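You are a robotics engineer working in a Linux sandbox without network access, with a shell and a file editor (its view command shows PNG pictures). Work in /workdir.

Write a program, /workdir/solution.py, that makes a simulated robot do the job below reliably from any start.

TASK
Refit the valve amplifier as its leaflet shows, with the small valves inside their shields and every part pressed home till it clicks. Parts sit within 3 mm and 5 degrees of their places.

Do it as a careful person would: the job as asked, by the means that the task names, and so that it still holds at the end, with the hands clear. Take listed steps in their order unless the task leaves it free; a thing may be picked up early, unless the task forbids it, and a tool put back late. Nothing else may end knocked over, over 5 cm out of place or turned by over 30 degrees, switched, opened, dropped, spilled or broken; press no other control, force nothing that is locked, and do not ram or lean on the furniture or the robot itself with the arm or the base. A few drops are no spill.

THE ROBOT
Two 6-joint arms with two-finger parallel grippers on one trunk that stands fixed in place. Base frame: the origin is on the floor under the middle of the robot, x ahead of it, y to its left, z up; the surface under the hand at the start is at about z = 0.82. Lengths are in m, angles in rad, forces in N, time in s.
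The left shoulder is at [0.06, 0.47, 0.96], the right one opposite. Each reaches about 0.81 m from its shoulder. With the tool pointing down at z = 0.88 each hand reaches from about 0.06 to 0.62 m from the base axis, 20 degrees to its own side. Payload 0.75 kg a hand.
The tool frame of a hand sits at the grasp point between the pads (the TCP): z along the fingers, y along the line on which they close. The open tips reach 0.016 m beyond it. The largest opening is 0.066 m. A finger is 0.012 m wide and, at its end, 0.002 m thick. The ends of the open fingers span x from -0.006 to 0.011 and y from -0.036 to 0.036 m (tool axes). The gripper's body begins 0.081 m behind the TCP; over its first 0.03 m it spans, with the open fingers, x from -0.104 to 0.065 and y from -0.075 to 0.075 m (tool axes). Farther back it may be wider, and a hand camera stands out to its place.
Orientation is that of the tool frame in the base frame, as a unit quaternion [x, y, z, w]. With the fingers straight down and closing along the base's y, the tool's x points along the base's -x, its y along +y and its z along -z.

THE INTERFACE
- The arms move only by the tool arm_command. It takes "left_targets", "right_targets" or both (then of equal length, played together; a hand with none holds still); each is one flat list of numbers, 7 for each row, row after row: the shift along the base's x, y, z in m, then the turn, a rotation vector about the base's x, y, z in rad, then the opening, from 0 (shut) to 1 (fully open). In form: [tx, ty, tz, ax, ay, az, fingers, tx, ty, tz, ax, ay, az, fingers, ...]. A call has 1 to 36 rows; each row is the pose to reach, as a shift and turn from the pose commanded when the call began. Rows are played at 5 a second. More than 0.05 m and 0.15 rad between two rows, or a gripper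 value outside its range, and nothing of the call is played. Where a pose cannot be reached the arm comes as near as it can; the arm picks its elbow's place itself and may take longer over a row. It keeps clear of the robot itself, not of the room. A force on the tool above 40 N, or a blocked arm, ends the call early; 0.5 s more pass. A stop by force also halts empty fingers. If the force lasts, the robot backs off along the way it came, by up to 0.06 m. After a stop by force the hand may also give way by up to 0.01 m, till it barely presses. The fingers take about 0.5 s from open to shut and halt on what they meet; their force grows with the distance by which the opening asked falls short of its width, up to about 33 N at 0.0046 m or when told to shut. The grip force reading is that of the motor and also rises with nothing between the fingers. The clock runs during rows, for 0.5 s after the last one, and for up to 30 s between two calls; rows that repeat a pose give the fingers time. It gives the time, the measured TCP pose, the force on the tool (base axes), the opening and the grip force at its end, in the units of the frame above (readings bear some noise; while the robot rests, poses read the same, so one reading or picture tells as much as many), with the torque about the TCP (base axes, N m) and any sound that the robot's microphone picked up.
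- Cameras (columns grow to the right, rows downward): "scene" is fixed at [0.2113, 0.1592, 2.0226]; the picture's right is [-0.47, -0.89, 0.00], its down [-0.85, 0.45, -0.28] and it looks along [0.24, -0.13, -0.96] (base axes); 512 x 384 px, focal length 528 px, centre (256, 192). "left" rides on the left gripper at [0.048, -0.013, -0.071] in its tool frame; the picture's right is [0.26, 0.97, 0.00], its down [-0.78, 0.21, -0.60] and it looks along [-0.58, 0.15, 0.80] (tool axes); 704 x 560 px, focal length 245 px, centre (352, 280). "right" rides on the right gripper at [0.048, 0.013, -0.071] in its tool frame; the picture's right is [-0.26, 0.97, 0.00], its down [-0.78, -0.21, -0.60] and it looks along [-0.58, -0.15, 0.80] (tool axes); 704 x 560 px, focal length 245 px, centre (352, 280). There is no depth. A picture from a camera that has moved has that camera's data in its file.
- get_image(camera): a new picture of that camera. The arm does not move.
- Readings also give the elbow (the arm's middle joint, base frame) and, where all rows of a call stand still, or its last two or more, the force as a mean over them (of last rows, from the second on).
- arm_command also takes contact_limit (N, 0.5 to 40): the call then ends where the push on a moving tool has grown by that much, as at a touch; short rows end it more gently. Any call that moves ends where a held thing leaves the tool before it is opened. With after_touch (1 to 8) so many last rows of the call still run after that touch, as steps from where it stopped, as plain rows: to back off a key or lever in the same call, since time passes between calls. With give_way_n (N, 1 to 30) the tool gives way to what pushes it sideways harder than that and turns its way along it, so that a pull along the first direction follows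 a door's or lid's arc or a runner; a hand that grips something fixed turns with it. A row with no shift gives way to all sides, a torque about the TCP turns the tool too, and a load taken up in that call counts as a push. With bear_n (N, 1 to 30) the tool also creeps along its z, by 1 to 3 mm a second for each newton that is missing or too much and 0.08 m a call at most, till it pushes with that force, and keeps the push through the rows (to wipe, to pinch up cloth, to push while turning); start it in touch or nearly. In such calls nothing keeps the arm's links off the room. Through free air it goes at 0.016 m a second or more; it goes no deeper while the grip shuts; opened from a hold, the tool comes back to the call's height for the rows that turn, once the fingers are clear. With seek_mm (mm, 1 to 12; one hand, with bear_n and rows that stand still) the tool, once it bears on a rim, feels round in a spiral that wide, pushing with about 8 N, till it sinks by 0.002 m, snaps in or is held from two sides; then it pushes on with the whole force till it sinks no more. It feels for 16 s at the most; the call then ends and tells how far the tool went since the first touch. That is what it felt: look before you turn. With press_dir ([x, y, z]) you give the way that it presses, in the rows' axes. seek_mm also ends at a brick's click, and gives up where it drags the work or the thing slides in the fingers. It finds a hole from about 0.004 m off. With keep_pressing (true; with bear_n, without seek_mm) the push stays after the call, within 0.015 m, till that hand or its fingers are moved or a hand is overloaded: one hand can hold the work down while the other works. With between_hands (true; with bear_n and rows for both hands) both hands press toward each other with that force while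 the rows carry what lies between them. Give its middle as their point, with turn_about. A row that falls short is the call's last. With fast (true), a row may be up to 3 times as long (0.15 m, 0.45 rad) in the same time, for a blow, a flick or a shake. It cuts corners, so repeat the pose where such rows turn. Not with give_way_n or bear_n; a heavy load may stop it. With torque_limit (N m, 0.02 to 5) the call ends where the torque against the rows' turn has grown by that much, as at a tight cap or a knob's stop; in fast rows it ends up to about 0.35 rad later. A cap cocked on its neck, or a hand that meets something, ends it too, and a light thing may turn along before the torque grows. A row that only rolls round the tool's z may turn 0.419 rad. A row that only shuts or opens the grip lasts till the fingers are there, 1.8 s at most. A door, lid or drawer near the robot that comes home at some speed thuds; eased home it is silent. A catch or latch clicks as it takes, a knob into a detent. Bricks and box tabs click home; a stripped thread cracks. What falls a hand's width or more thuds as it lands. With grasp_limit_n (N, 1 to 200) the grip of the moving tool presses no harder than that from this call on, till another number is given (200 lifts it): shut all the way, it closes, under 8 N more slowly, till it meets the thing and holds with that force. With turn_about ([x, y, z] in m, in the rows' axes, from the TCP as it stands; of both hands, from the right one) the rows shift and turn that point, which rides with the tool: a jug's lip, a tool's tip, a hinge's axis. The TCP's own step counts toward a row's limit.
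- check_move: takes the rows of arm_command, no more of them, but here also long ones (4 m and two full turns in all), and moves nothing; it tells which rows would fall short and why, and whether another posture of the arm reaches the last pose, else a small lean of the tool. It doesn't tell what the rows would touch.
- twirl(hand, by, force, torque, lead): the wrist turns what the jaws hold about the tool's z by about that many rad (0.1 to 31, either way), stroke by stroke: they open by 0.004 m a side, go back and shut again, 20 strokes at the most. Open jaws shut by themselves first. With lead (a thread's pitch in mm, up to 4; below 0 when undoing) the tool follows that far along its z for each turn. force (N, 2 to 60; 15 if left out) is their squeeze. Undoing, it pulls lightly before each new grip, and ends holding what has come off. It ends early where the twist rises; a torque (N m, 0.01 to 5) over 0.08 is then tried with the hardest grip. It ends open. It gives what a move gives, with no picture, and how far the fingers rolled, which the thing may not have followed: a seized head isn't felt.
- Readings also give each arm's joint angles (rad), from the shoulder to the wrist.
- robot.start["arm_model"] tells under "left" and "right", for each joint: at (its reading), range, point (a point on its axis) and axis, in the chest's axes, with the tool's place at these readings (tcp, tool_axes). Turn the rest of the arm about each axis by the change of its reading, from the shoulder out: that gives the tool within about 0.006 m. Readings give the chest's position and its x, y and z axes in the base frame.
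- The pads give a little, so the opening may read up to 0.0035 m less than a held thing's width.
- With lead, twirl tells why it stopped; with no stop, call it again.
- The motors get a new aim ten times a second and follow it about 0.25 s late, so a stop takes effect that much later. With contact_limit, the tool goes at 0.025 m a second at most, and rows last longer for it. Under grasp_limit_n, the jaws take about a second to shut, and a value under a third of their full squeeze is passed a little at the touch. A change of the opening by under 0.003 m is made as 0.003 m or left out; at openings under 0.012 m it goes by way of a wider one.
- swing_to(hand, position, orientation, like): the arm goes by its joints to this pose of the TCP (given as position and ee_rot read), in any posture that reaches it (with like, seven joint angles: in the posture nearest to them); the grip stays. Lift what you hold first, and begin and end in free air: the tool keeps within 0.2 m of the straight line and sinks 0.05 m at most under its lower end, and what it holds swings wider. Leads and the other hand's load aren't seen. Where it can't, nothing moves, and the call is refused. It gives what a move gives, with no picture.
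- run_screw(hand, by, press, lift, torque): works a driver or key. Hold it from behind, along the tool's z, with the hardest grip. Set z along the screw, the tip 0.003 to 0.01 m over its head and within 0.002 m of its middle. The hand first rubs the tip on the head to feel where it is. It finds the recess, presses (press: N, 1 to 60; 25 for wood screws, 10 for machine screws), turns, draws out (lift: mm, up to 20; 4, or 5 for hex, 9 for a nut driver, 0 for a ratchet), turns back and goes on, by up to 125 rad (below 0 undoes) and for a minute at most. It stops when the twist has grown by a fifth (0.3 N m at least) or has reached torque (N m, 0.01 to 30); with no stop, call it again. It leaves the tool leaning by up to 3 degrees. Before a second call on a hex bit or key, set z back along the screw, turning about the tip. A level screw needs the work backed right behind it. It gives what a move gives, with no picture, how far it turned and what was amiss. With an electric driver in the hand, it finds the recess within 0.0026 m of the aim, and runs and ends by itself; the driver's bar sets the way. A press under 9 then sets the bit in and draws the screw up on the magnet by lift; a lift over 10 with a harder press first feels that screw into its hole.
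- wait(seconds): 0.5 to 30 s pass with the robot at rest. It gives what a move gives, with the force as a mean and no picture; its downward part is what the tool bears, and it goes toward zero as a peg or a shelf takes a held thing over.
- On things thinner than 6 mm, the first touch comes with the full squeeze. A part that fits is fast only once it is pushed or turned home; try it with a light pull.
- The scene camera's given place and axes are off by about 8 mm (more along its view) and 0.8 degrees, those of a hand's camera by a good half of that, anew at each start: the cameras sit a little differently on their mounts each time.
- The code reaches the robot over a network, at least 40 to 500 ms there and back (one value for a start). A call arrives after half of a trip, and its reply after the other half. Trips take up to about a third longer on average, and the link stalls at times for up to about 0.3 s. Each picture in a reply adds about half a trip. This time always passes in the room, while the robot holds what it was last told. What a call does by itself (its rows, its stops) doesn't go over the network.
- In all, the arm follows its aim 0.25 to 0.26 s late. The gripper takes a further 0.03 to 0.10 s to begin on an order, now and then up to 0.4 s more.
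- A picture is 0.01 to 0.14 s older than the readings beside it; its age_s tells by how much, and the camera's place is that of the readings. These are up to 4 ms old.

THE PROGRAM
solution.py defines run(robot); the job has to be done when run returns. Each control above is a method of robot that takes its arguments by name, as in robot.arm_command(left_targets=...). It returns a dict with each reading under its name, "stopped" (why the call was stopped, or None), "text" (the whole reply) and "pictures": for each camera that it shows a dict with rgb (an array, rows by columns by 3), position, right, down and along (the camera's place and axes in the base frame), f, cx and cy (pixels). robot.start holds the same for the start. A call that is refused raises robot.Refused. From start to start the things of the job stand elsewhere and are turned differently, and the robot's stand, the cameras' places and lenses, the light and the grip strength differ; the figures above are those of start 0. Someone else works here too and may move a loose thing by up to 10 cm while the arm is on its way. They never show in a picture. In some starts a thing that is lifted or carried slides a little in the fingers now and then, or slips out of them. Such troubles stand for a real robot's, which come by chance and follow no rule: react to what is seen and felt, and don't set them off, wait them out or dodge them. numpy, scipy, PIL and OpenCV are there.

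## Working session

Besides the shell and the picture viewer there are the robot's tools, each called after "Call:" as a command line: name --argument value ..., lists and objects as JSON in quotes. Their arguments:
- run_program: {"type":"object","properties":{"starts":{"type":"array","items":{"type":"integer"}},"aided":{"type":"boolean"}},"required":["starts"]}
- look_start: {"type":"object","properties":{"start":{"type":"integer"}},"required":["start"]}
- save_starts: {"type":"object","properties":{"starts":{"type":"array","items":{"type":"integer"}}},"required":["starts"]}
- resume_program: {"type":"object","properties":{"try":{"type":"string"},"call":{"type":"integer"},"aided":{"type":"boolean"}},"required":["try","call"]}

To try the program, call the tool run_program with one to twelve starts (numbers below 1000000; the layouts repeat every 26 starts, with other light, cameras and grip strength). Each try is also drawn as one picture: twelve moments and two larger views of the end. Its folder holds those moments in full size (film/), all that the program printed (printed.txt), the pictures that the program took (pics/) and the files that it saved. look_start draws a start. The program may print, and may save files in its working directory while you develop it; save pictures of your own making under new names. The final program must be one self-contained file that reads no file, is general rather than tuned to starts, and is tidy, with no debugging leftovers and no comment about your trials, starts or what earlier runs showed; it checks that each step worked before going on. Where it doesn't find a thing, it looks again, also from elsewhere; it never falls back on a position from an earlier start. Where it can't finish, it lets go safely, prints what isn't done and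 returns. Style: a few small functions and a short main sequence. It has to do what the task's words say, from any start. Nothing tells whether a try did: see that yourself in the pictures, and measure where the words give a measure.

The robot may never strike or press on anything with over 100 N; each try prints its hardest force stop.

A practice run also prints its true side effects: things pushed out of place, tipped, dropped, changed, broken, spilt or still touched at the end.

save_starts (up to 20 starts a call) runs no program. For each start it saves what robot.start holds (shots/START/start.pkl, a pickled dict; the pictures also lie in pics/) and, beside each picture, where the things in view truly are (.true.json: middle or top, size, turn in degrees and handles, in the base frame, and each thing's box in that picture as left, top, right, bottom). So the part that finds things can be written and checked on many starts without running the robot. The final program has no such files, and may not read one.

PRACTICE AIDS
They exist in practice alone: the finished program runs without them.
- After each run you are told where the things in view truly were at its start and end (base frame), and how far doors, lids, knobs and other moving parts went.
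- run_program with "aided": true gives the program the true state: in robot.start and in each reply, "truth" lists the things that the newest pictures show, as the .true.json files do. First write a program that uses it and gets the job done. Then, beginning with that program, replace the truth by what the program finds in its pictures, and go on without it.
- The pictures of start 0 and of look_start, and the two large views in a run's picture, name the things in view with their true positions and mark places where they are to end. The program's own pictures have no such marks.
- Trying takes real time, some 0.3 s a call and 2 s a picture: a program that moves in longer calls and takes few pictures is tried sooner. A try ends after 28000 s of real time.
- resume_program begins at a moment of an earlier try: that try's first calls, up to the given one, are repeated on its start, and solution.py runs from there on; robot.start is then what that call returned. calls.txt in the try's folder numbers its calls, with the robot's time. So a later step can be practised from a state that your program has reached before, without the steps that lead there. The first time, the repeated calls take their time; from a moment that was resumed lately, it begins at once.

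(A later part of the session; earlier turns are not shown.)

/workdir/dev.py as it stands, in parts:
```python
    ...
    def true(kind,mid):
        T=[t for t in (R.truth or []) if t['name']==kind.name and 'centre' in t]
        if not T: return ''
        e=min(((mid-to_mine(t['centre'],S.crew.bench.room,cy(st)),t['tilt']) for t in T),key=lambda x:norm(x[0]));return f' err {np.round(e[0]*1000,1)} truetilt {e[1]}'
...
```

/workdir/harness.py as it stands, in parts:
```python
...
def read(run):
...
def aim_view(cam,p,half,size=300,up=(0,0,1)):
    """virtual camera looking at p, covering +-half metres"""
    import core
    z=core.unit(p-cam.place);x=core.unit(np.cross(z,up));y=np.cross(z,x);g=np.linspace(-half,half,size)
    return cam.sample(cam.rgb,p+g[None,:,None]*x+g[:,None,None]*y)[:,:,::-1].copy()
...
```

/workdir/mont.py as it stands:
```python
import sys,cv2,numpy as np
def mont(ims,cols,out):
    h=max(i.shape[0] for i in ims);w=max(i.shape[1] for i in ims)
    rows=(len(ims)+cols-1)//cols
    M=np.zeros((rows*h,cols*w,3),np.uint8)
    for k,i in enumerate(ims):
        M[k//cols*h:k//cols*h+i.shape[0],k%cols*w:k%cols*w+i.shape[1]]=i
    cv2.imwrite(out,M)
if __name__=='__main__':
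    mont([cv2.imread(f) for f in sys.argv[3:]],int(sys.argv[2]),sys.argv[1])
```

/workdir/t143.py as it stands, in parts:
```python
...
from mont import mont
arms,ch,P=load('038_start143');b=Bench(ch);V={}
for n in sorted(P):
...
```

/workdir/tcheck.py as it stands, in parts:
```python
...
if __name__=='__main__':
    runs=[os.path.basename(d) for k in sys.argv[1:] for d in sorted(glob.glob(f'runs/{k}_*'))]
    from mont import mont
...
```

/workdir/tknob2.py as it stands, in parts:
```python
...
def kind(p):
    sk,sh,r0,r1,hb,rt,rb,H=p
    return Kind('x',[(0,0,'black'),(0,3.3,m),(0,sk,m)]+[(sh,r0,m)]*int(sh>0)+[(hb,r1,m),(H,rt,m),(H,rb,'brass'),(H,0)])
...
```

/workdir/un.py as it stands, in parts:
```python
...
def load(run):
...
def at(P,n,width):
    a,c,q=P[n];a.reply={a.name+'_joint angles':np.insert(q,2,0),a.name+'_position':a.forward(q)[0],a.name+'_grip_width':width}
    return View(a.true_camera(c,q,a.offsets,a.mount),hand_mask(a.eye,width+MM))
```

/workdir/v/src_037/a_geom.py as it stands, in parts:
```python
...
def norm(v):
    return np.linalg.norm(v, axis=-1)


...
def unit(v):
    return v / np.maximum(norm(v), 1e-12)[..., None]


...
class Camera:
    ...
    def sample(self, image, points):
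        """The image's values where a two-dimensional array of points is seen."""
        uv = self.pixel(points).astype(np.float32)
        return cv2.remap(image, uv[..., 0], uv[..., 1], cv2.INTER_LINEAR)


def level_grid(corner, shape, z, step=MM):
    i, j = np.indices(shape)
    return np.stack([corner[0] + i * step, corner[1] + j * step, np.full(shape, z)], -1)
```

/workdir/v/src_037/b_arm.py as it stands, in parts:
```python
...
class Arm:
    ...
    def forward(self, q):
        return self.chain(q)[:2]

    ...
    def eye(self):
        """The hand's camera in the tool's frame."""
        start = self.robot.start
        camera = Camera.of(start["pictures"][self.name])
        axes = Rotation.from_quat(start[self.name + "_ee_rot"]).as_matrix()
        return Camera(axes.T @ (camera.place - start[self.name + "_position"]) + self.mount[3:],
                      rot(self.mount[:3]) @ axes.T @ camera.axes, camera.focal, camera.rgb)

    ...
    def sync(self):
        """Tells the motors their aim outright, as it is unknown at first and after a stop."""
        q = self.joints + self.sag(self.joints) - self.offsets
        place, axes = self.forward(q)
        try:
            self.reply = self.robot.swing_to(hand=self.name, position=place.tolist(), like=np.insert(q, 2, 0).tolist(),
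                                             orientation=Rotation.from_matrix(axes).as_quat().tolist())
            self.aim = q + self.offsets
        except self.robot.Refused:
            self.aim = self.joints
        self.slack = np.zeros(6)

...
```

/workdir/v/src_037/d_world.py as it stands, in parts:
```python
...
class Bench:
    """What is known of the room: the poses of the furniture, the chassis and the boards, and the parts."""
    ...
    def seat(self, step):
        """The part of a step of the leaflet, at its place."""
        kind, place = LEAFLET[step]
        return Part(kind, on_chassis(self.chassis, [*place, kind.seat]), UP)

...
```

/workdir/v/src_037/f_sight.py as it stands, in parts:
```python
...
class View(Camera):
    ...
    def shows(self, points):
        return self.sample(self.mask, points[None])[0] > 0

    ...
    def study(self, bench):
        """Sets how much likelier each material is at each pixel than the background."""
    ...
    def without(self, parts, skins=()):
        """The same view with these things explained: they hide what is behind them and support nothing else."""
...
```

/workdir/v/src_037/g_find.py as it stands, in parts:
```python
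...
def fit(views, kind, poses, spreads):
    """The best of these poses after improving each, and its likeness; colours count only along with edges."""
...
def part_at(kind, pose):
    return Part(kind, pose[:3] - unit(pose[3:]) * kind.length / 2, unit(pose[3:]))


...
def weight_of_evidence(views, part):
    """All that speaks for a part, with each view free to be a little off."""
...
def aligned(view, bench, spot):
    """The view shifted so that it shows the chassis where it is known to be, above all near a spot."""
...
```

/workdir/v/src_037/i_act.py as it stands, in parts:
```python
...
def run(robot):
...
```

View /workdir/v/m1.jpg

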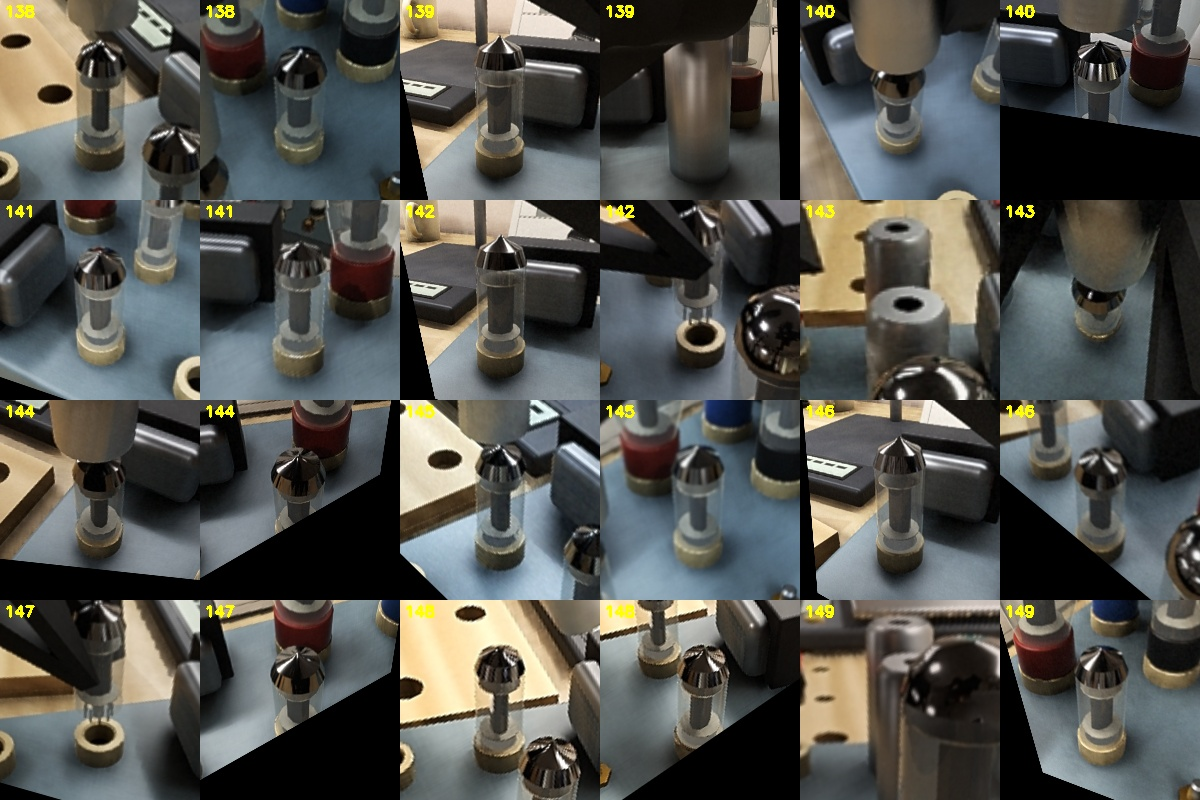

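View /workdir/v/m2.jpg

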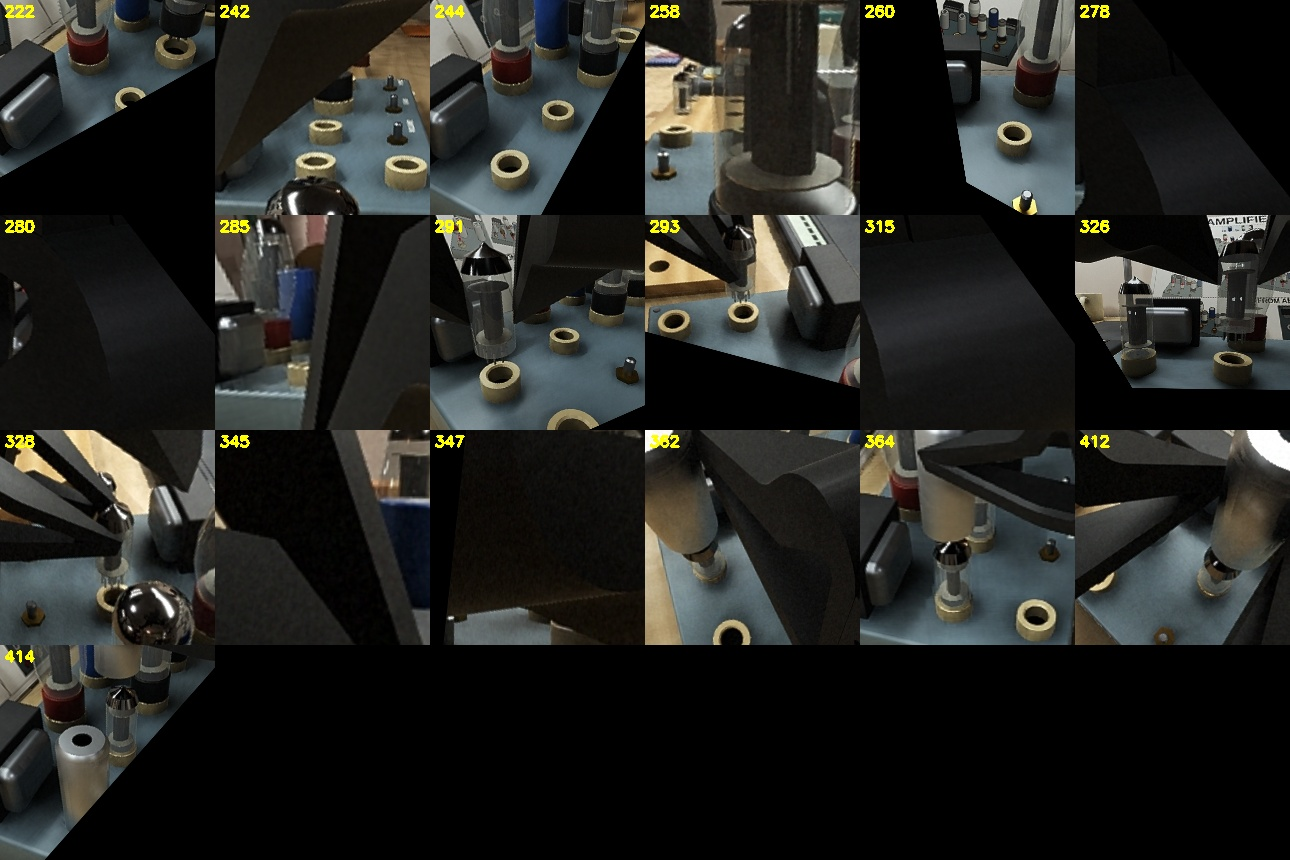

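```bash
cd /workdir && cat > tcheck2.py <<'EOF'
"""offline: small valves between their seating and their shields; tilt of jewel and knobs at the end"""
from un import *
import sys,io,contextlib,itertools
from multiprocessing import Pool
def one(run):
    with contextlib.redirect_stdout(io.StringIO()): arms,ch,P=load(run)
    b=Bench(ch);N=[n for n in sorted(P) if n>60 and np.isfinite(P[n][2][0])];H=[]
    for n in N:
        if n+2 in P and P[n+2][0] is not P[n][0]:
            a,_,q=P[n];p,A=a.forward(q);p=p+A@[0.0025,0,.01]
            H+=[(k,n) for k in(4,5) if norm((p-b.seat(k).foot)[:2])<.02 and p[2]<1.0]
    G=[(k,[n for _,n in g]) for k,g in itertools.groupby(H,lambda h:h[0])];out=[str([k for k,_ in G])];ims=[]
    for step in(4,5,8,9,10,11):
        s=b.seat(step);W=[]
        use=[n for n in N if G[step-4][1][-1]+2<n<=G[step-2][1][0]+2] if step<6 else N[-8 if step<11 else -6:]
        for n in use:
            v=at(P,n,.03 if step<6 else .066)
            if norm(v.place-s.middle)<.3 and v.shows(np.array([s.foot,s.middle,s.top])).sum()>=2:
                v.study(b);b.done=list(range(12 if step>5 else 5+(n>G[1][1][-1]+2)+(n>G[2][1][-1]+2)))
                w=aligned(v,b,s.foot).without([b.seat(k) for k in b.done if k!=step]);W.append((weight_of_evidence([w],s),w))
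        W=[w for _,w in sorted(W,key=lambda x:-x[0])[:4]]
        p,l=fit(W,s.kind,np.tile(s.pose,(6,1)),[.001,.001,.001,.03,.03,0]);q=part_at(s.kind,p)
        out.append('%s %.1fmm %.1f° (%.2f,%d)'%(s.kind.name[:5],norm(q.middle-s.middle)*1e3,np.degrees(np.arccos(q.axis[2])),l,len(W)))
        if step<6:
            im=aim_view(W[0],s.middle,.042,200,(0,0,1));cv2.putText(im,run[-3:],(4,16),0,.5,(0,255,255),2);ims.append(im)
    return run,out,ims
if __name__=='__main__':
    runs=[os.path.basename(d) for k in sys.argv[1:] for d in sorted(glob.glob(f'runs/{k}_*'))]
    from mont import mont
    ims=[]
    with Pool(2) as p:
        for r,o,i in p.imap(one,runs): print(r[-3:],' | '.join(o),flush=True);ims+=i
    mont(ims,6,'v/m1.jpg')
EOF
timeout 400 python tcheck2.py 038 039
cat > tknob.py <<'EOF'
"""top views of the knob side over time"""
from un import *
from mont import mont
import io,contextlib
ims=[]
for run in('038_start141','038_start143','039_start148'):
    with contextlib.redirect_stdout(io.StringIO()): arms,ch,P=load(run)
    sw=[int(c[0]) for c in map(str.split,open(f'runs/{run}/calls.txt')) if c[-1]=='swing_to'];t=[n for n in sw if n>100][0]
    N=[n for n in sorted(P) if np.isfinite(P[n][2][0]) and P[n][0].name=='right']
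    last=[n for n in N if n<t][-6:];print(run,sw,last)
    g=level_grid((ch[0]-.17,ch[1]-.5),(300,370),.84);mid=np.array([ch[0],ch[1]-.35,.84])
    def best(ns,k): return sorted(sorted(ns,key=lambda n:-at(P,n,.066).sample(at(P,n,.066).mask,g).mean()*unit(at(P,n,.066).place-mid)[2])[:k])
    for n in best([n for n in N if 45<n<100],1)+best(last,2)+best([n for n in N if t+20<n<t+62],1):
        v=at(P,n,.066);im=np.ascontiguousarray(v.sample(v.rgb,g)[::-1,::-1,::-1]);cv2.putText(im,run[-3:]+' call %d'%n,(4,16),0,.5,(0,255,255),2);ims.append(im)
mont(ims,4,'v/m2.jpg')
EOF
timeout 170 python tknob.py
```

```text
138 [4, 5, 4, 5] | small 0.1mm 0.8° (0.18,4) | small 0.4mm 1.6° (0.14,4) | red p 0.3mm 0.3° (0.35,2) | cream 0.6mm 1.0° (0.45,4) | brown 0.3mm 1.8° (0.55,4) | brown 0.4mm 0.6° (0.50,4)
139 [4, 5, 4, 5] | small 0.3mm 1.8° (0.08,4) | small 3.6mm 5.3° (0.04,3) | red p 0.3mm 1.2° (0.39,4) | cream 0.4mm 0.7° (0.36,4) | brown 0.6mm 0.1° (0.52,4) | brown 0.3mm 1.8° (0.49,4)
140 [4, 5, 4, 5] | small 0.3mm 1.5° (0.16,4) | small 0.8mm 0.9° (0.16,4) | red p 0.3mm 1.2° (0.41,4) | cream 1.0mm 1.2° (0.45,4) | brown 0.5mm 0.9° (0.53,4) | brown 0.4mm 1.8° (0.53,4)
141 [4, 5, 4, 5] | small 0.5mm 1.4° (0.17,4) | small 1.1mm 1.9° (0.13,4) | red p 0.1mm 0.6° (0.40,3) | cream 0.6mm 1.0° (0.39,3) | brown 0.5mm 1.1° (0.52,4) | brown 0.6mm 2.1° (0.49,3)
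142 [4, 5, 4, 5] | small 0.4mm 1.5° (0.12,4) | small 1.6mm 2.3° (0.08,3) | red p 0.5mm 3.3° (0.38,4) | cream 0.3mm 1.1° (0.39,4) | brown 0.6mm 1.8° (0.54,4) | brown 0.1mm 1.6° (0.48,3)
143 [4, 5, 4, 5] | small 0.4mm 1.4° (0.09,4) | small 0.9mm 2.1° (0.08,2) | red p 0.2mm 0.5° (0.41,4) | cream 0.7mm 0.3° (0.45,4) | brown 0.4mm 0.7° (0.51,4) | brown 0.3mm 0.3° (0.44,3)
144 [4, 5, 4, 5] | small 0.1mm 1.1° (0.17,4) | small 1.3mm 1.8° (0.03,4) | red p 0.4mm 1.2° (0.36,4) | cream 0.6mm 0.7° (0.46,4) | brown 0.9mm 2.5° (0.50,4) | brown 0.7mm 1.2° (0.45,4)
145 [4, 5, 4, 5] | small 0.3mm 1.1° (0.21,4) | small 0.7mm 0.6° (0.09,4) | red p 0.4mm 0.8° (0.36,3) | cream 0.2mm 1.1° (0.39,4) | brown 0.3mm 0.5° (0.48,4) | brown 0.3mm 0.7° (0.56,4)
038_start141 [1, 3, 40, 42, 634, 637, 732, 735] [623, 625, 627, 629, 631, 633]
038_start143 [1, 3, 40, 42, 596, 599, 722, 725] [585, 587, 589, 591, 593, 595]
039_start148 [1, 3, 40, 42, 649, 652, 747, 750] [638, 640, 642, 644, 646, 648]multiprocessing.pool.RemoteTraceback: 
"""
Traceback (most recent call last):
  File "/workdir/tcheck2.py", line 15, in one
    use=[n for n in N if G[step-4][1][-1]+2<n<=G[step-2][1][0]+2] if step<6 else N[-8 if step<11 else -6:]
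                                               ~^^^^^^^^
IndexError: list index out of range
"""

The above exception was the direct cause of the following exception:

Traceback (most recent call last):
  File "/workdir/tcheck2.py", line 32, in <module>
    for r,o,i in p.imap(one,runs): print(r[-3:],' | '.join(o),flush=True);ims+=i
                 ~~~~~~^^^^^^^^^^
IndexError: list index out of range
```

```bash
cd /workdir && python - <<'EOF'
s=open('tcheck2.py').read()
s=s.replace("if n+2 in P and P[n+2][0] is not P[n][0]:","if any(m in P and P[m][0] is not P[n][0] for m in(n+2,n+3)):").replace("<.02 and","<.026 and").replace("+2<n<=G[step-2][1][0]+2]","+3<n<=G[step-2][1][0]+3]")
open('tcheck2.py','w').write(s)
EOF
timeout 560 python tcheck2.py 038 039 2>&1 | tail -14
```

```text
    use=[n for n in N if G[step-4][1][-1]+3<n<=G[step-2][1][0]+3] if step<6 else N[-8 if step<11 else -6:]
                                               ~^^^^^^^^
IndexError: list index out of range
"""

The above exception was the direct cause of the following exception:

Traceback (most recent call last):
  File "/workdir/tcheck2.py", line 32, in <module>
    for r,o,i in p.imap(one,runs): print(r[-3:],' | '.join(o),flush=True);ims+=i
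                 ~~~~~~^^^^^^^^^^
IndexError: list index out of range
```

View /workdir/v/m2.jpg

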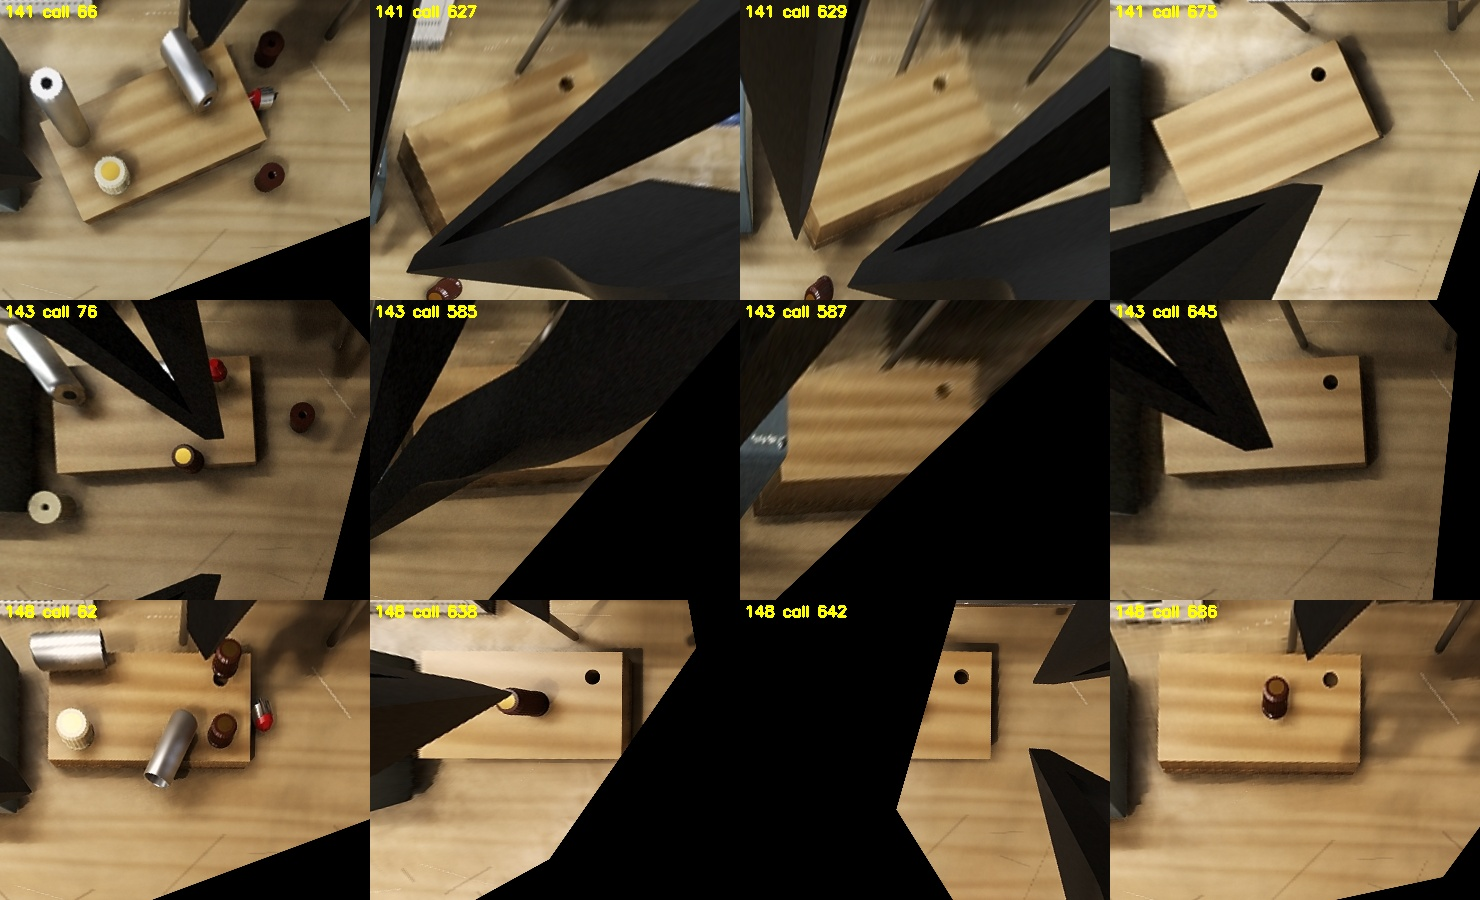

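```bash
cd /workdir && cat > tknob2.py <<'EOF'
from un import *
from mont import mont
import io,contextlib
ims=[]
for run,t in(('038_start141',634),('038_start143',596)):
    with contextlib.redirect_stdout(io.StringIO()): arms,ch,P=load(run)
    N=[n for n in sorted(P) if np.isfinite(P[n][2][0])];last=[n for n in N if n<t][-8:];print(last)
    g=level_grid((ch[0]-.36,ch[1]-.32),(300,370),.83)
    for n in last:
        v=at(P,n,.066);im=np.ascontiguousarray(v.sample(v.rgb,g)[::-1,::-1,::-1]);cv2.putText(im,run[-3:]+' call %d'%n,(4,16),0,.5,(0,255,255),2)
        for y in(0,-.17): cv2.drawMarker(im,(int(369-(y+.32)*1000),int(299-170)),(0,255,0),0,10,1)
        ims.append(im)
mont(ims,4,'v/m2.jpg')
EOF
python tknob2.py; python - <<'EOF'
from un import *
for run in ('039_start146','039_start147','039_start148','039_start149'):
    arms,ch,P=load(run);b=Bench(ch);print([n for n in P if not np.isfinite(P[n][2][0])])
    for n in sorted(P):
        a,c,q=P[n];A=c.axes@a.eye.axes.T;p=c.place-A@a.eye.place
        if n>200 and n+2 in P and P[n+2][0] is not a: print((n,a.name[0],[int(norm((p-b.seat(k).foot)[:2])*1e3) for k in(4,5)],round(float(p[2]),3)),end=' ')
    print()
EOF
```

```text
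[613, 615, 623, 625, 627, 629, 631, 633]
[575, 577, 585, 587, 589, 591, 593, 595]
16 [578.99 -10.1  -15.11] 0.2266109501901042 [(array([ 20.87,   6.57,  -5.5 , -27.47, -18.21, -35.02]), array([3.16, 2.67, 0.72, 0.27, 2.48, 5.25])), (array([-30.66,   5.15,  -7.61,  50.99,  51.29,   2.71]), array([-2.56,  8.54,  0.06, -8.35, -1.36,  6.1 ]))]
[]
(231, 'l', [292, 247], 0.86) (260, 'r', [176, 117], 0.941) (295, 'l', [9, 68], 0.928) (324, 'l', [47, 13], 0.934) (355, 'r', [210, 190], 0.88) (378, 'l', [13, 72], 0.991) (417, 'r', [49, 30], 0.999) (452, 'r', [225, 210], 0.854) (481, 'l', [60, 91], 0.91) (511, 'r', [88, 73], 0.917) (545, 'r', [138, 90], 0.916) (579, 'r', [195, 139], 0.918) 
16 [ 578.86 -103.59    6.31] 0.19863405920848154 [(array([  1.36,   5.53,  -8.47, -12.2 ,  33.54,  -5.72]), array([-5.33,  5.17,  0.02,  4.13,  1.94,  8.68])), (array([ 14.23,   2.82,  -1.22, -26.4 ,   2.41,  32.96]), array([ 9.16,  4.04,  0.84, -2.15, -1.25,  3.11]))]
[]
(227, 'r', [133, 74], 0.954) (266, 'r', [215, 155], 0.957) (296, 'l', [6, 59], 0.936) (325, 'l', [63, 15], 0.93) (358, 'r', [7, 52], 0.991) (397, 'r', [65, 8], 0.983) (435, 'r', [59, 80], 0.902) (464, 'r', [83, 53], 0.914) (496, 'r', [140, 86], 0.916) (528, 'r', [204, 147], 0.915) 
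16 [581.35  -9.38  -4.78] 0.19237436486243953 [(array([ -0.62,   1.75,  -3.  ,  19.87, -11.21,   3.82]), array([ 8.21,  0.83, -0.28,  7.95,  2.08, -3.26])), (array([  4.91,   4.66,  -6.44, -29.3 ,  15.84,  62.41]), array([-7.73,  0.05,  1.26, -5.59, -2.3 ,  6.68]))]
[]
(220, 'l', [308, 262], 0.855) (247, 'r', [215, 155], 0.942) (281, 'l', [4, 58], 0.92) (336, 'l', [60, 1], 0.918) (379, 'r', [217, 191], 0.86) (407, 'l', [9, 65], 0.972) (419, 'l', [7, 61], 0.976) (427, 'l', [20, 79], 0.978) (469, 'r', [345, 297], 0.866) (495, 'r', [66, 16], 0.979) (560, 'r', [68, 84], 0.901) (590, 'r', [91, 66], 0.911) (622, 'r', [141, 91], 0.916) (716, 'r', [212, 156], 0.916) 
16 [575.43  44.72   4.02] 0.13562072526362529 [(array([ -6.99,   0.63,   1.43,  13.66,  29.63, -23.35]), array([ 0.29, -2.85,  0.75,  5.11, -4.83,  1.98])), (array([ 12.21,  -0.68,   8.24, -21.15,   2.91,  -5.13]), array([ 5.9 ,  0.79, -0.22, -2.21,  1.  ,  3.85]))]
[]
(236, 'l', [6, 59], 0.939) (266, 'l', [63, 7], 0.939) (297, 'r', [234, 200], 0.88) (320, 'l', [9, 58], 0.995) (353, 'r', [234, 200], 0.894) (375, 'l', [61, 6], 0.996) (415, 'r', [181, 193], 0.853) (443, 'l', [59, 79], 0.912) (463, 'l', [57, 74], 0.915) (496, 'r', [89, 54], 0.912) (525, 'r', [143, 90], 0.913) (561, 'r', [208, 151], 0.915) 
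```

View /workdir/v/m2.jpg

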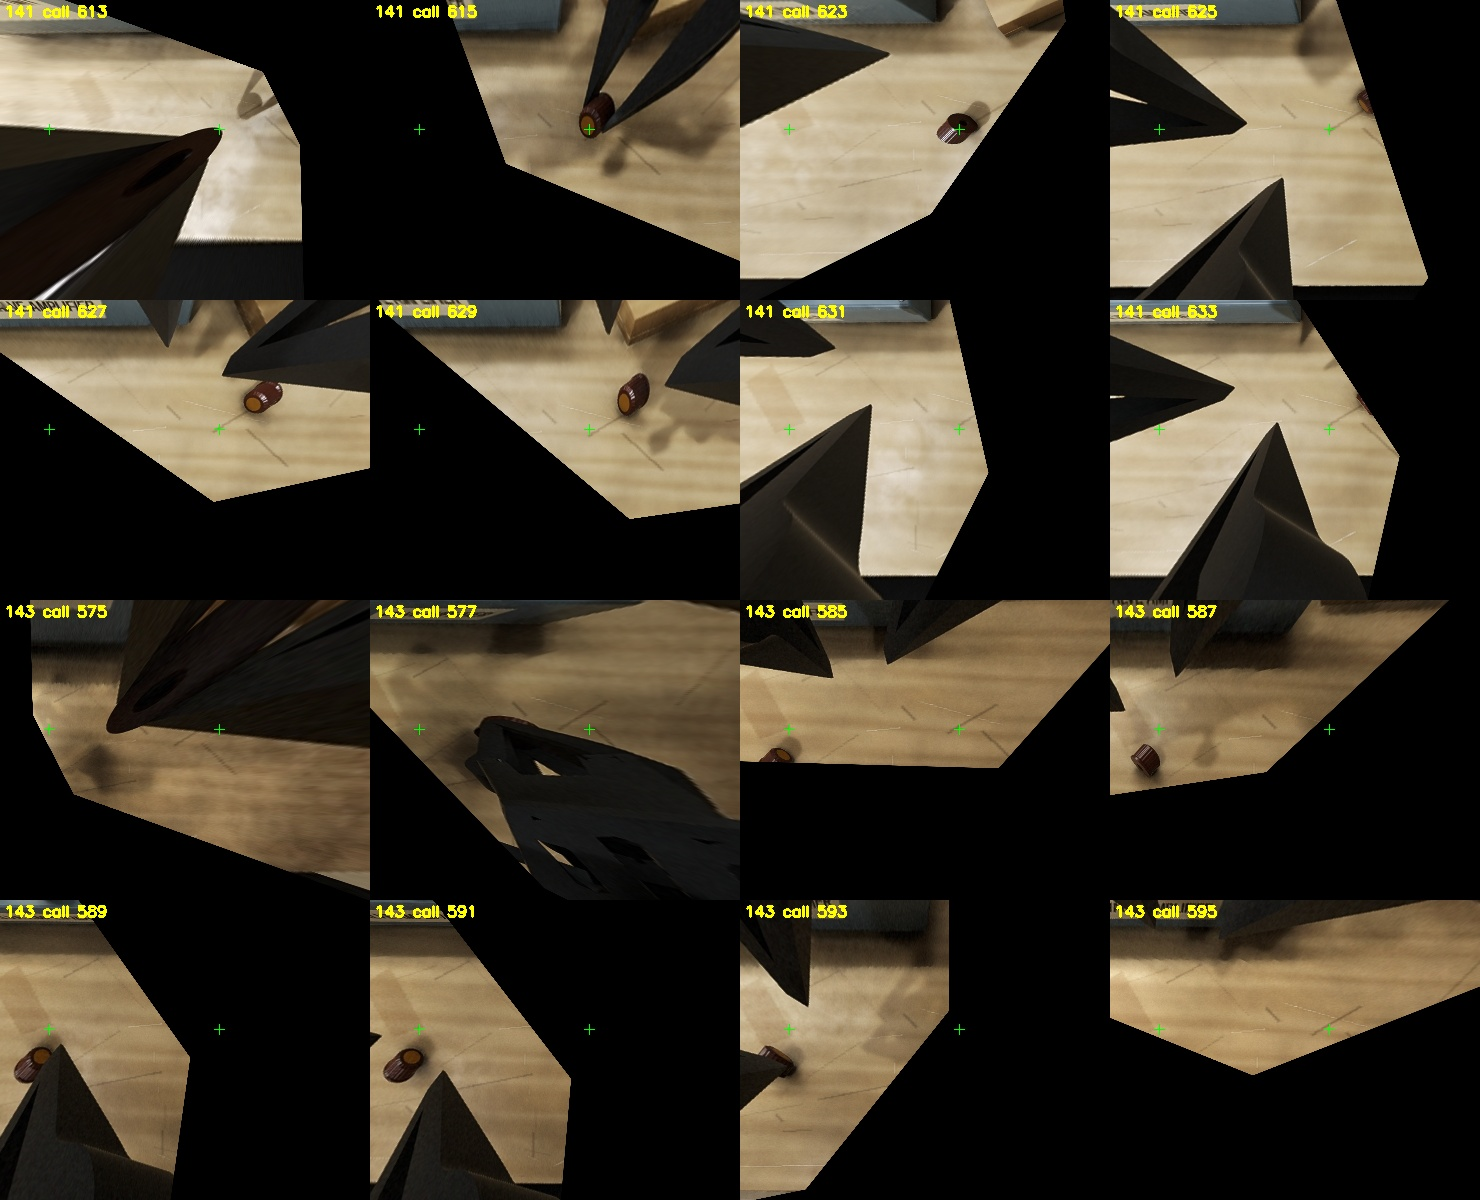

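```bash
cd /workdir && sed -i 's/<.026 and/<.036 and/' tcheck2.py && timeout 560 python tcheck2.py 038 039 2>&1 | tail -14; cmp solution.py runs/039_start149/solution.py && cmp solution.py runs/038_start138/solution.py && echo same; grep -n "open(\|pickle\|truth\|imwrite\|^import\|^from" solution.py
```

```text
138 [4, 5, 4, 5] | small 0.1mm 0.8° (0.18,4) | small 0.4mm 1.6° (0.14,4) | red p 0.3mm 0.3° (0.35,2) | cream 0.6mm 1.0° (0.45,4) | brown 0.3mm 1.8° (0.55,4) | brown 0.4mm 0.6° (0.50,4)
139 [4, 5, 4, 5] | small 0.3mm 1.8° (0.08,4) | small 3.6mm 5.3° (0.04,3) | red p 0.3mm 1.2° (0.39,4) | cream 0.4mm 0.7° (0.36,4) | brown 0.6mm 0.1° (0.52,4) | brown 0.3mm 1.8° (0.49,4)
140 [4, 5, 4, 5] | small 0.3mm 1.5° (0.16,4) | small 0.8mm 0.9° (0.16,4) | red p 0.3mm 1.2° (0.41,4) | cream 1.0mm 1.2° (0.45,4) | brown 0.5mm 0.9° (0.53,4) | brown 0.4mm 1.8° (0.53,4)
141 [4, 5, 4, 5] | small 0.5mm 1.4° (0.17,4) | small 1.1mm 1.9° (0.13,4) | red p 0.1mm 0.6° (0.40,3) | cream 0.6mm 1.0° (0.39,3) | brown 0.5mm 1.1° (0.52,4) | brown 0.6mm 2.1° (0.49,3)
142 [4, 5, 4, 5] | small 0.4mm 1.5° (0.12,4) | small 1.6mm 2.3° (0.08,3) | red p 0.5mm 3.3° (0.38,4) | cream 0.3mm 1.1° (0.39,4) | brown 0.6mm 1.8° (0.54,4) | brown 0.1mm 1.6° (0.48,3)
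143 [4, 5, 4, 5] | small 0.4mm 1.4° (0.09,4) | small 0.9mm 2.1° (0.08,2) | red p 0.2mm 0.5° (0.41,4) | cream 0.7mm 0.3° (0.45,4) | brown 0.4mm 0.7° (0.51,4) | brown 0.3mm 0.3° (0.44,3)
144 [4, 5, 4, 5] | small 0.1mm 1.1° (0.17,4) | small 1.3mm 1.8° (0.03,4) | red p 0.4mm 1.2° (0.36,4) | cream 0.6mm 0.7° (0.46,4) | brown 0.9mm 2.5° (0.50,4) | brown 0.7mm 1.2° (0.45,4)
145 [4, 5, 4, 5] | small 0.3mm 1.1° (0.21,4) | small 0.7mm 0.6° (0.09,4) | red p 0.4mm 0.8° (0.36,3) | cream 0.2mm 1.1° (0.39,4) | brown 0.3mm 0.5° (0.48,4) | brown 0.3mm 0.7° (0.56,4)
146 [4, 5, 4, 5] | small 0.2mm 0.9° (0.19,4) | small 0.2mm 0.3° (0.15,4) | red p 0.3mm 1.9° (0.40,2) | cream 0.5mm 1.1° (0.46,4) | brown 0.3mm 1.2° (0.51,4) | brown 0.4mm 1.2° (0.52,4)
147 [4, 5, 4, 5, 4] | small 0.1mm 0.2° (0.13,4) | small 0.7mm 1.0° (0.11,4) | red p 0.2mm 1.2° (0.42,4) | cream 0.8mm 1.2° (0.45,4) | brown 0.5mm 0.3° (0.51,4) | brown 0.5mm 1.5° (0.47,3)
148 [4, 5, 4, 5] | small 0.4mm 0.6° (0.18,4) | small 1.3mm 2.8° (0.14,4) | red p 0.8mm 5.3° (0.32,2) | cream 0.5mm 1.5° (0.44,4) | brown 0.4mm 0.7° (0.52,4) | brown 0.6mm 1.9° (0.47,2)
149 [4, 5, 4, 5] | small 0.4mm 1.3° (0.15,4) | small 0.4mm 0.4° (0.16,4) | red p 0.4mm 0.6° (0.36,3) | cream 0.5mm 1.1° (0.46,4) | brown 0.5mm 2.1° (0.53,4) | brown 0.6mm 1.1° (0.51,4)
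same
9:import copy
10:import functools
11:import itertools
13:import cv2
14:import numpy as np
15:from scipy.ndimage import map_coordinates, maximum_filter, minimum_filter
16:from scipy.optimize import least_squares
17:from scipy.spatial.transform import Rotation
```

View /workdir/v/m1.jpg

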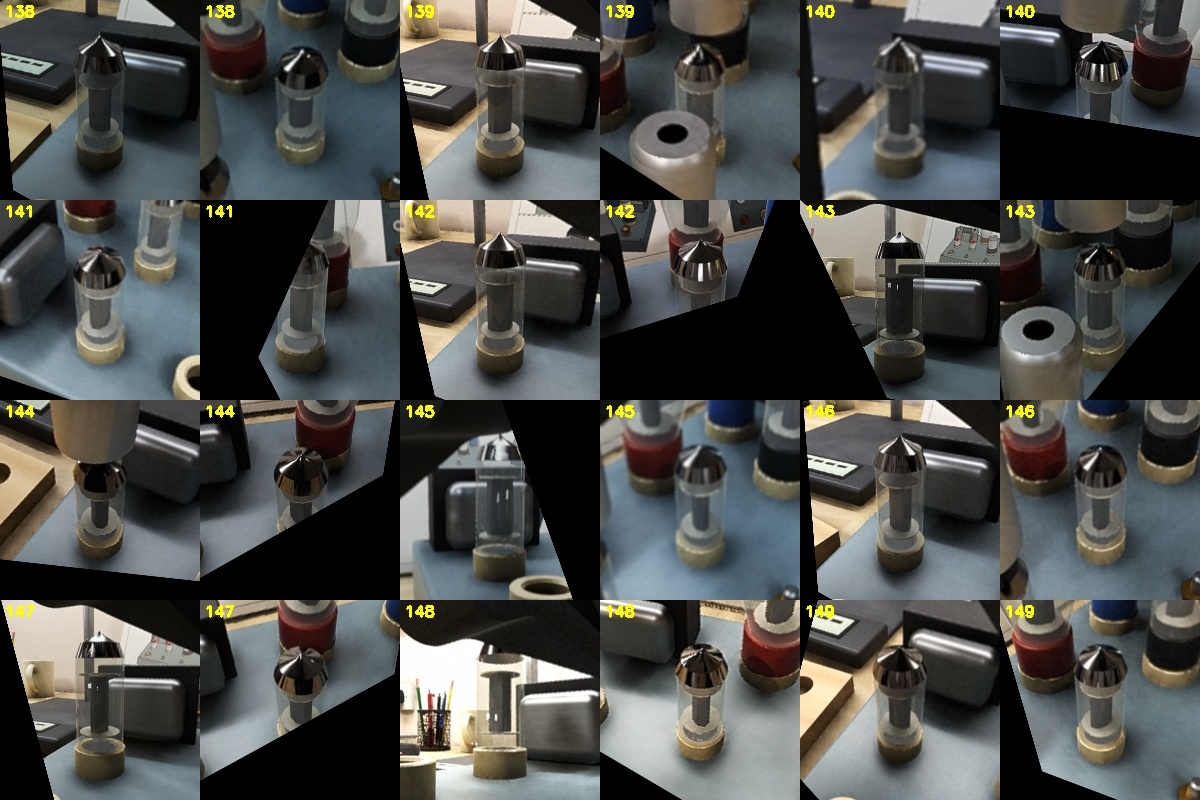

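```bash
cd /workdir && cmp solution.py v/solution_037.py && python - <<'EOF'
from un import *
arms,ch,P=load('038_start139');b=Bench(ch)
for n in sorted(P):
    a,c,q=P[n];A=c.axes@a.eye.axes.T;p=c.place-A@a.eye.place
    if n>200 and n+2 in P and P[n+2][0] is not a: print((n,a.name[0],[int(norm((p-b.seat(k).foot)[:2])*1e3) for k in(4,5)],round(float(p[2]),3)),end=' ')
print()
out={}
for run in('038_start139','039_start148'):
    arms,ch,P=load(run);out[int(run[-3:])]=(ch,{n:(a.offsets,a.mount) for n,a in arms.items()});print(sorted(P)[-8:])
pickle.dump(out,open('v/cal_chk.pkl','wb'))
for t in json.load(open('shots/148/pics/000_scene.true.json'))['things'][:12]: print(t)
EOF
cat v/res133.py | head -40
```

```text
16 [580.07 -56.29  -1.15] 0.20734348622696652 [(array([-17.62,   6.03,  -9.23,  49.71,  15.56, -26.26]), array([-3.02, -1.5 ,  0.71,  2.98, -1.58, -3.08])), (array([-14.54,   2.85,  -7.4 ,  35.62,  19.08,  10.47]), array([-4.78, -0.81,  0.34, -3.5 , -2.12, -0.03]))]
(234, 'l', [272, 232], 0.852) (262, 'r', [201, 142], 0.929) (292, 'l', [3, 56], 0.925) (323, 'l', [66, 10], 0.937) (355, 'r', [8, 62], 0.988) (402, 'r', [54, 14], 0.975) (435, 'r', [59, 83], 0.909) (463, 'r', [81, 59], 0.91) (496, 'r', [139, 89], 0.91) (528, 'r', [203, 146], 0.91) 
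16 [580.07 -56.29  -1.15] 0.20734348622696652 [(array([-17.62,   6.03,  -9.23,  49.71,  15.56, -26.26]), array([-3.02, -1.5 ,  0.71,  2.98, -1.58, -3.08])), (array([-14.54,   2.85,  -7.4 ,  35.62,  19.08,  10.47]), array([-4.78, -0.81,  0.34, -3.5 , -2.12, -0.03]))]
[528, 530, 544, 546, 548, 551, 553, 555]
16 [581.35  -9.38  -4.78] 0.19237436486243953 [(array([ -0.62,   1.75,  -3.  ,  19.87, -11.21,   3.82]), array([ 8.21,  0.83, -0.28,  7.95,  2.08, -3.26])), (array([  4.91,   4.66,  -6.44, -29.3 ,  15.84,  62.41]), array([-7.73,  0.05,  1.26, -5.59, -2.3 ,  6.68]))]
[716, 718, 735, 737, 739, 742, 744, 746]
{'name': 'red-based valve', 'centre': [0.595, 0.343, 0.878], 'size': [0.038, 0.038, 0.099], 'yaw': -88.0, 'tilt': 0, 'foot_top_z': [0.829, 0.928], 'box': [194, 93, 205, 116]}
{'name': 'blue capacitor', 'centre': [0.597, 0.271, 0.861], 'size': [0.031, 0.031, 0.065], 'yaw': -88.0, 'tilt': 0, 'foot_top_z': [0.829, 0.894], 'box': [207, 109, 216, 126]}
{'name': 'black-based valve', 'centre': [0.599, 0.199, 0.872], 'size': [0.032, 0.032, 0.086], 'yaw': -88.0, 'tilt': 0, 'foot_top_z': [0.829, 0.915], 'box': [219, 116, 228, 137]}
{'name': 'black-based valve', 'centre': [0.541, 0.197, 0.872], 'size': [0.032, 0.032, 0.086], 'yaw': -88.0, 'tilt': 0, 'foot_top_z': [0.829, 0.915], 'box': [205, 123, 215, 144]}
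{'name': 'small valve', 'centre': [0.516, 0.386, 0.83], 'size': [0.021, 0.021, 0.054], 'yaw': -5.0, 'tilt': 90, 'foot_top_z': [0.82, 0.841], 'box': [169, 113, 183, 122]}
{'name': 'small valve', 'centre': [0.539, 0.269, 0.858], 'size': [0.021, 0.021, 0.054], 'yaw': -88.0, 'tilt': 0, 'foot_top_z': [0.831, 0.885], 'box': [195, 119, 202, 132]}
{'name': 'valve shield', 'centre': [0.556, -0.307, 0.852], 'size': [0.028, 0.028, 0.065], 'yaw': -118.0, 'tilt': 89, 'foot_top_z': [0.834, 0.87], 'box': [298, 220, 321, 233]}
{'name': 'valve shield', 'centre': [0.649, -0.209, 0.852], 'size': [0.028, 0.028, 0.065], 'yaw': -179.0, 'tilt': 91, 'foot_top_z': [0.834, 0.87], 'box': [301, 184, 321, 202]}
{'name': 'red pilot jewel', 'centre': [0.605, -0.403, 0.829], 'size': [0.019, 0.019, 0.031], 'yaw': -164.0, 'tilt': 90, 'foot_top_z': [0.82, 0.839], 'box': [339, 239, 347, 248]}
{'name': 'cream knob', 'centre': [0.578, -0.213, 0.847], 'size': [0.031, 0.031, 0.018], 'yaw': -90.0, 'tilt': 0, 'foot_top_z': [0.838, 0.856], 'box': [289, 200, 300, 211]}
{'name': 'brown knob', 'centre': [0.649, -0.361, 0.847], 'size': [0.024, 0.024, 0.018], 'yaw': -144.0, 'tilt': 0, 'foot_top_z': [0.838, 0.856], 'box': [340, 219, 349, 229]}
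{'name': 'brown knob', 'centre': [0.578, -0.357, 0.847], 'size': [0.024, 0.024, 0.018], 'yaw': -90.0, 'tilt': 0, 'foot_top_z': [0.838, 0.856], 'box': [322, 230, 331, 240]}
import sys; sys.path.insert(0,'/workdir')
import dev, core, un
from core import *
def main(R,S):
    arms,ch,P=un.load('033_start133');c=Crew.__new__(Crew);c.arms=list(arms.values());c.bench=Bench(ch);S.crew=c
    r=R.get_image(camera='right');print([t for t in r['truth'] if t['name'] in('red-based valve','amplifier chassis')])
    for a in c.arms:
        for m in('arm_command','swing_to','get_image','Refused'): setattr(a.robot,m,getattr(R,m))
        a.reply=R.wait(seconds=.5)
    R.note('cal',c=ch,cal={a.name:(a.offsets,a.mount) for a in c.arms})
    a=arms['right'];a.opening=0;p,A=a.pose;a.held=Part(RED,MM*np.array([51.7,.5,33.4]),rot_y(np.radians(-110))@UP)
    h=a.held.carried(p,A);print(a.joints,a.reply['right_force'],a.width,(h.foot-c.bench.seat(0).foot)*1000,h.axis*57,h.middle*1000)
    a.held=Part(RED,a.held.foot,A.T@UP)
    for x in c.arms: x.sync()
    a.move(straight(a,a.joints,.012*UP),.006)
    core.seat_part(c,a,0)
def run(robot): dev.run(robot,main)
```

```bash
cd /workdir && cat > solution.py <<'EOF'
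def run(robot):
    seen = {}
    for reply in [robot.start] + [robot.get_image(camera=c) for c in ("left", "right", "scene")]:
        for t in reply.get("truth") or []:
            if "tilt" in t and t["centre"][2] > 0.86:
                seen[t["name"], tuple(t["centre"])] = t["tilt"]
    for key in sorted(seen):
        print(*key, "tilt", seen[key])
EOF
```

```text
(no output)
```

Call:
resume_program --try "039_start148" --call 751 --aided true

```text
start 148: the program ran to its end; ended at 1740 s after 3 calls; force stops 0; side effects: none; picture: runs/041_start148/film.png
truly, at the start (base frame, m): red-based valve middle [0.595, 0.343, 0.878], turned -88.0 degrees; blue capacitor middle [0.597, 0.271, 0.861], turned -88.0 degrees; black-based valve middle [0.599, 0.199, 0.872], turned -88.0 degrees; black-based valve middle [0.541, 0.197, 0.872], turned -88.0 degrees; small valve middle [0.516, 0.386, 0.83], turned -5.0 degrees; small valve middle [0.539, 0.269, 0.858], turned -88.0 degrees; valve shield middle [0.556, -0.307, 0.852], turned -118.0 degrees; valve shield middle [0.649, -0.209, 0.852], turned -179.0 degrees; red pilot jewel middle [0.605, -0.403, 0.829], turned -164.0 degrees; cream knob middle [0.578, -0.213, 0.847], turned -90.0 degrees; brown knob middle [0.649, -0.361, 0.847], turned -144.0 degrees; brown knob middle [0.578, -0.357, 0.847], turned -90.0 degrees; padded envelope middle [0.35, -0.81, 0.827], turned -88.0 degrees; postal scale power switch middle [0.525, 0.645, 0.851], turned to -10.0 degrees (shut -10.0, open 10.0); thank-you card middle [0.58, -0.71, 0.82], turned -90.0 degrees; parcel middle [0.31, -1.05, 0.845], turned -100.0 degrees
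truly, at the end (base frame, m): red-based valve middle [0.627, 0.02, 0.914], turned -37.0 degrees; blue capacitor middle [0.627, -0.047, 0.897], turned 82.0 degrees; black-based valve middle [0.572, -0.097, 0.907], turned 76.0 degrees; black-based valve middle [0.572, -0.027, 0.907], turned -79.0 degrees; valve shield middle [0.572, 0.103, 0.895], turned 116.0 degrees; valve shield middle [0.572, 0.043, 0.895], turned -148.0 degrees; red pilot jewel middle [0.522, 0.103, 0.882], turned -131.0 degrees; cream knob middle [0.523, 0.043, 0.874], turned -50.0 degrees; brown knob middle [0.522, -0.097, 0.874], turned -38.0 degrees; brown knob middle [0.522, -0.027, 0.874], turned -80.0 degrees; postal scale tare button middle [0.525, 0.48, 0.849], slid to -0.0 (shut 0.0, open 0.003); postal scale power switch middle [0.525, 0.645, 0.851], turned to -10.0 degrees (shut -10.0, open 10.0); padded envelope middle [0.35, -0.81, 0.827], turned -88.0 degrees; thank-you card middle [0.58, -0.71, 0.82], turned -90.0 degrees; postal scale middle [0.65, 0.56, 0.843], turned -90.0 degrees
truly, parts that move: postal scale power switch turns from -10 (shut) to 10 (open) degrees: -10 at the start, -10 to -10 on the way, -10 at the end; impulse sealer timer dial turns from 0 (shut) to 120 (open) degrees: 0 at the start, 0 to 0 on the way, 0 at the end; impulse sealer arm turns from -48 (shut) to 0 (open) degrees: -48 at the start, -48 to -48 on the way, -48 at the end; postal scale tare button slides from 0 (shut) to 3 (open) mm: -0 at the start, -0 to -0 on the way, -0 at the end
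black-based valve (0.572, -0.097, 0.907) tilt 1
black-based valve (0.572, -0.027, 0.907) tilt 1
blue capacitor (0.627, -0.047, 0.897) tilt 0
brown knob (0.522, -0.097, 0.874) tilt 0
brown knob (0.522, -0.027, 0.874) tilt 0
cream knob (0.523, 0.043, 0.874) tilt 0
red pilot jewel (0.522, 0.103, 0.882) tilt 0
red-based valve (0.627, 0.02, 0.914) tilt 0
small valve (0.572, 0.043, 0.893) tilt 1
small valve (0.572, 0.103, 0.893) tilt 0
valve shield (0.572, 0.043, 0.895) tilt 0
valve shield (0.572, 0.103, 0.895) tilt 0
```

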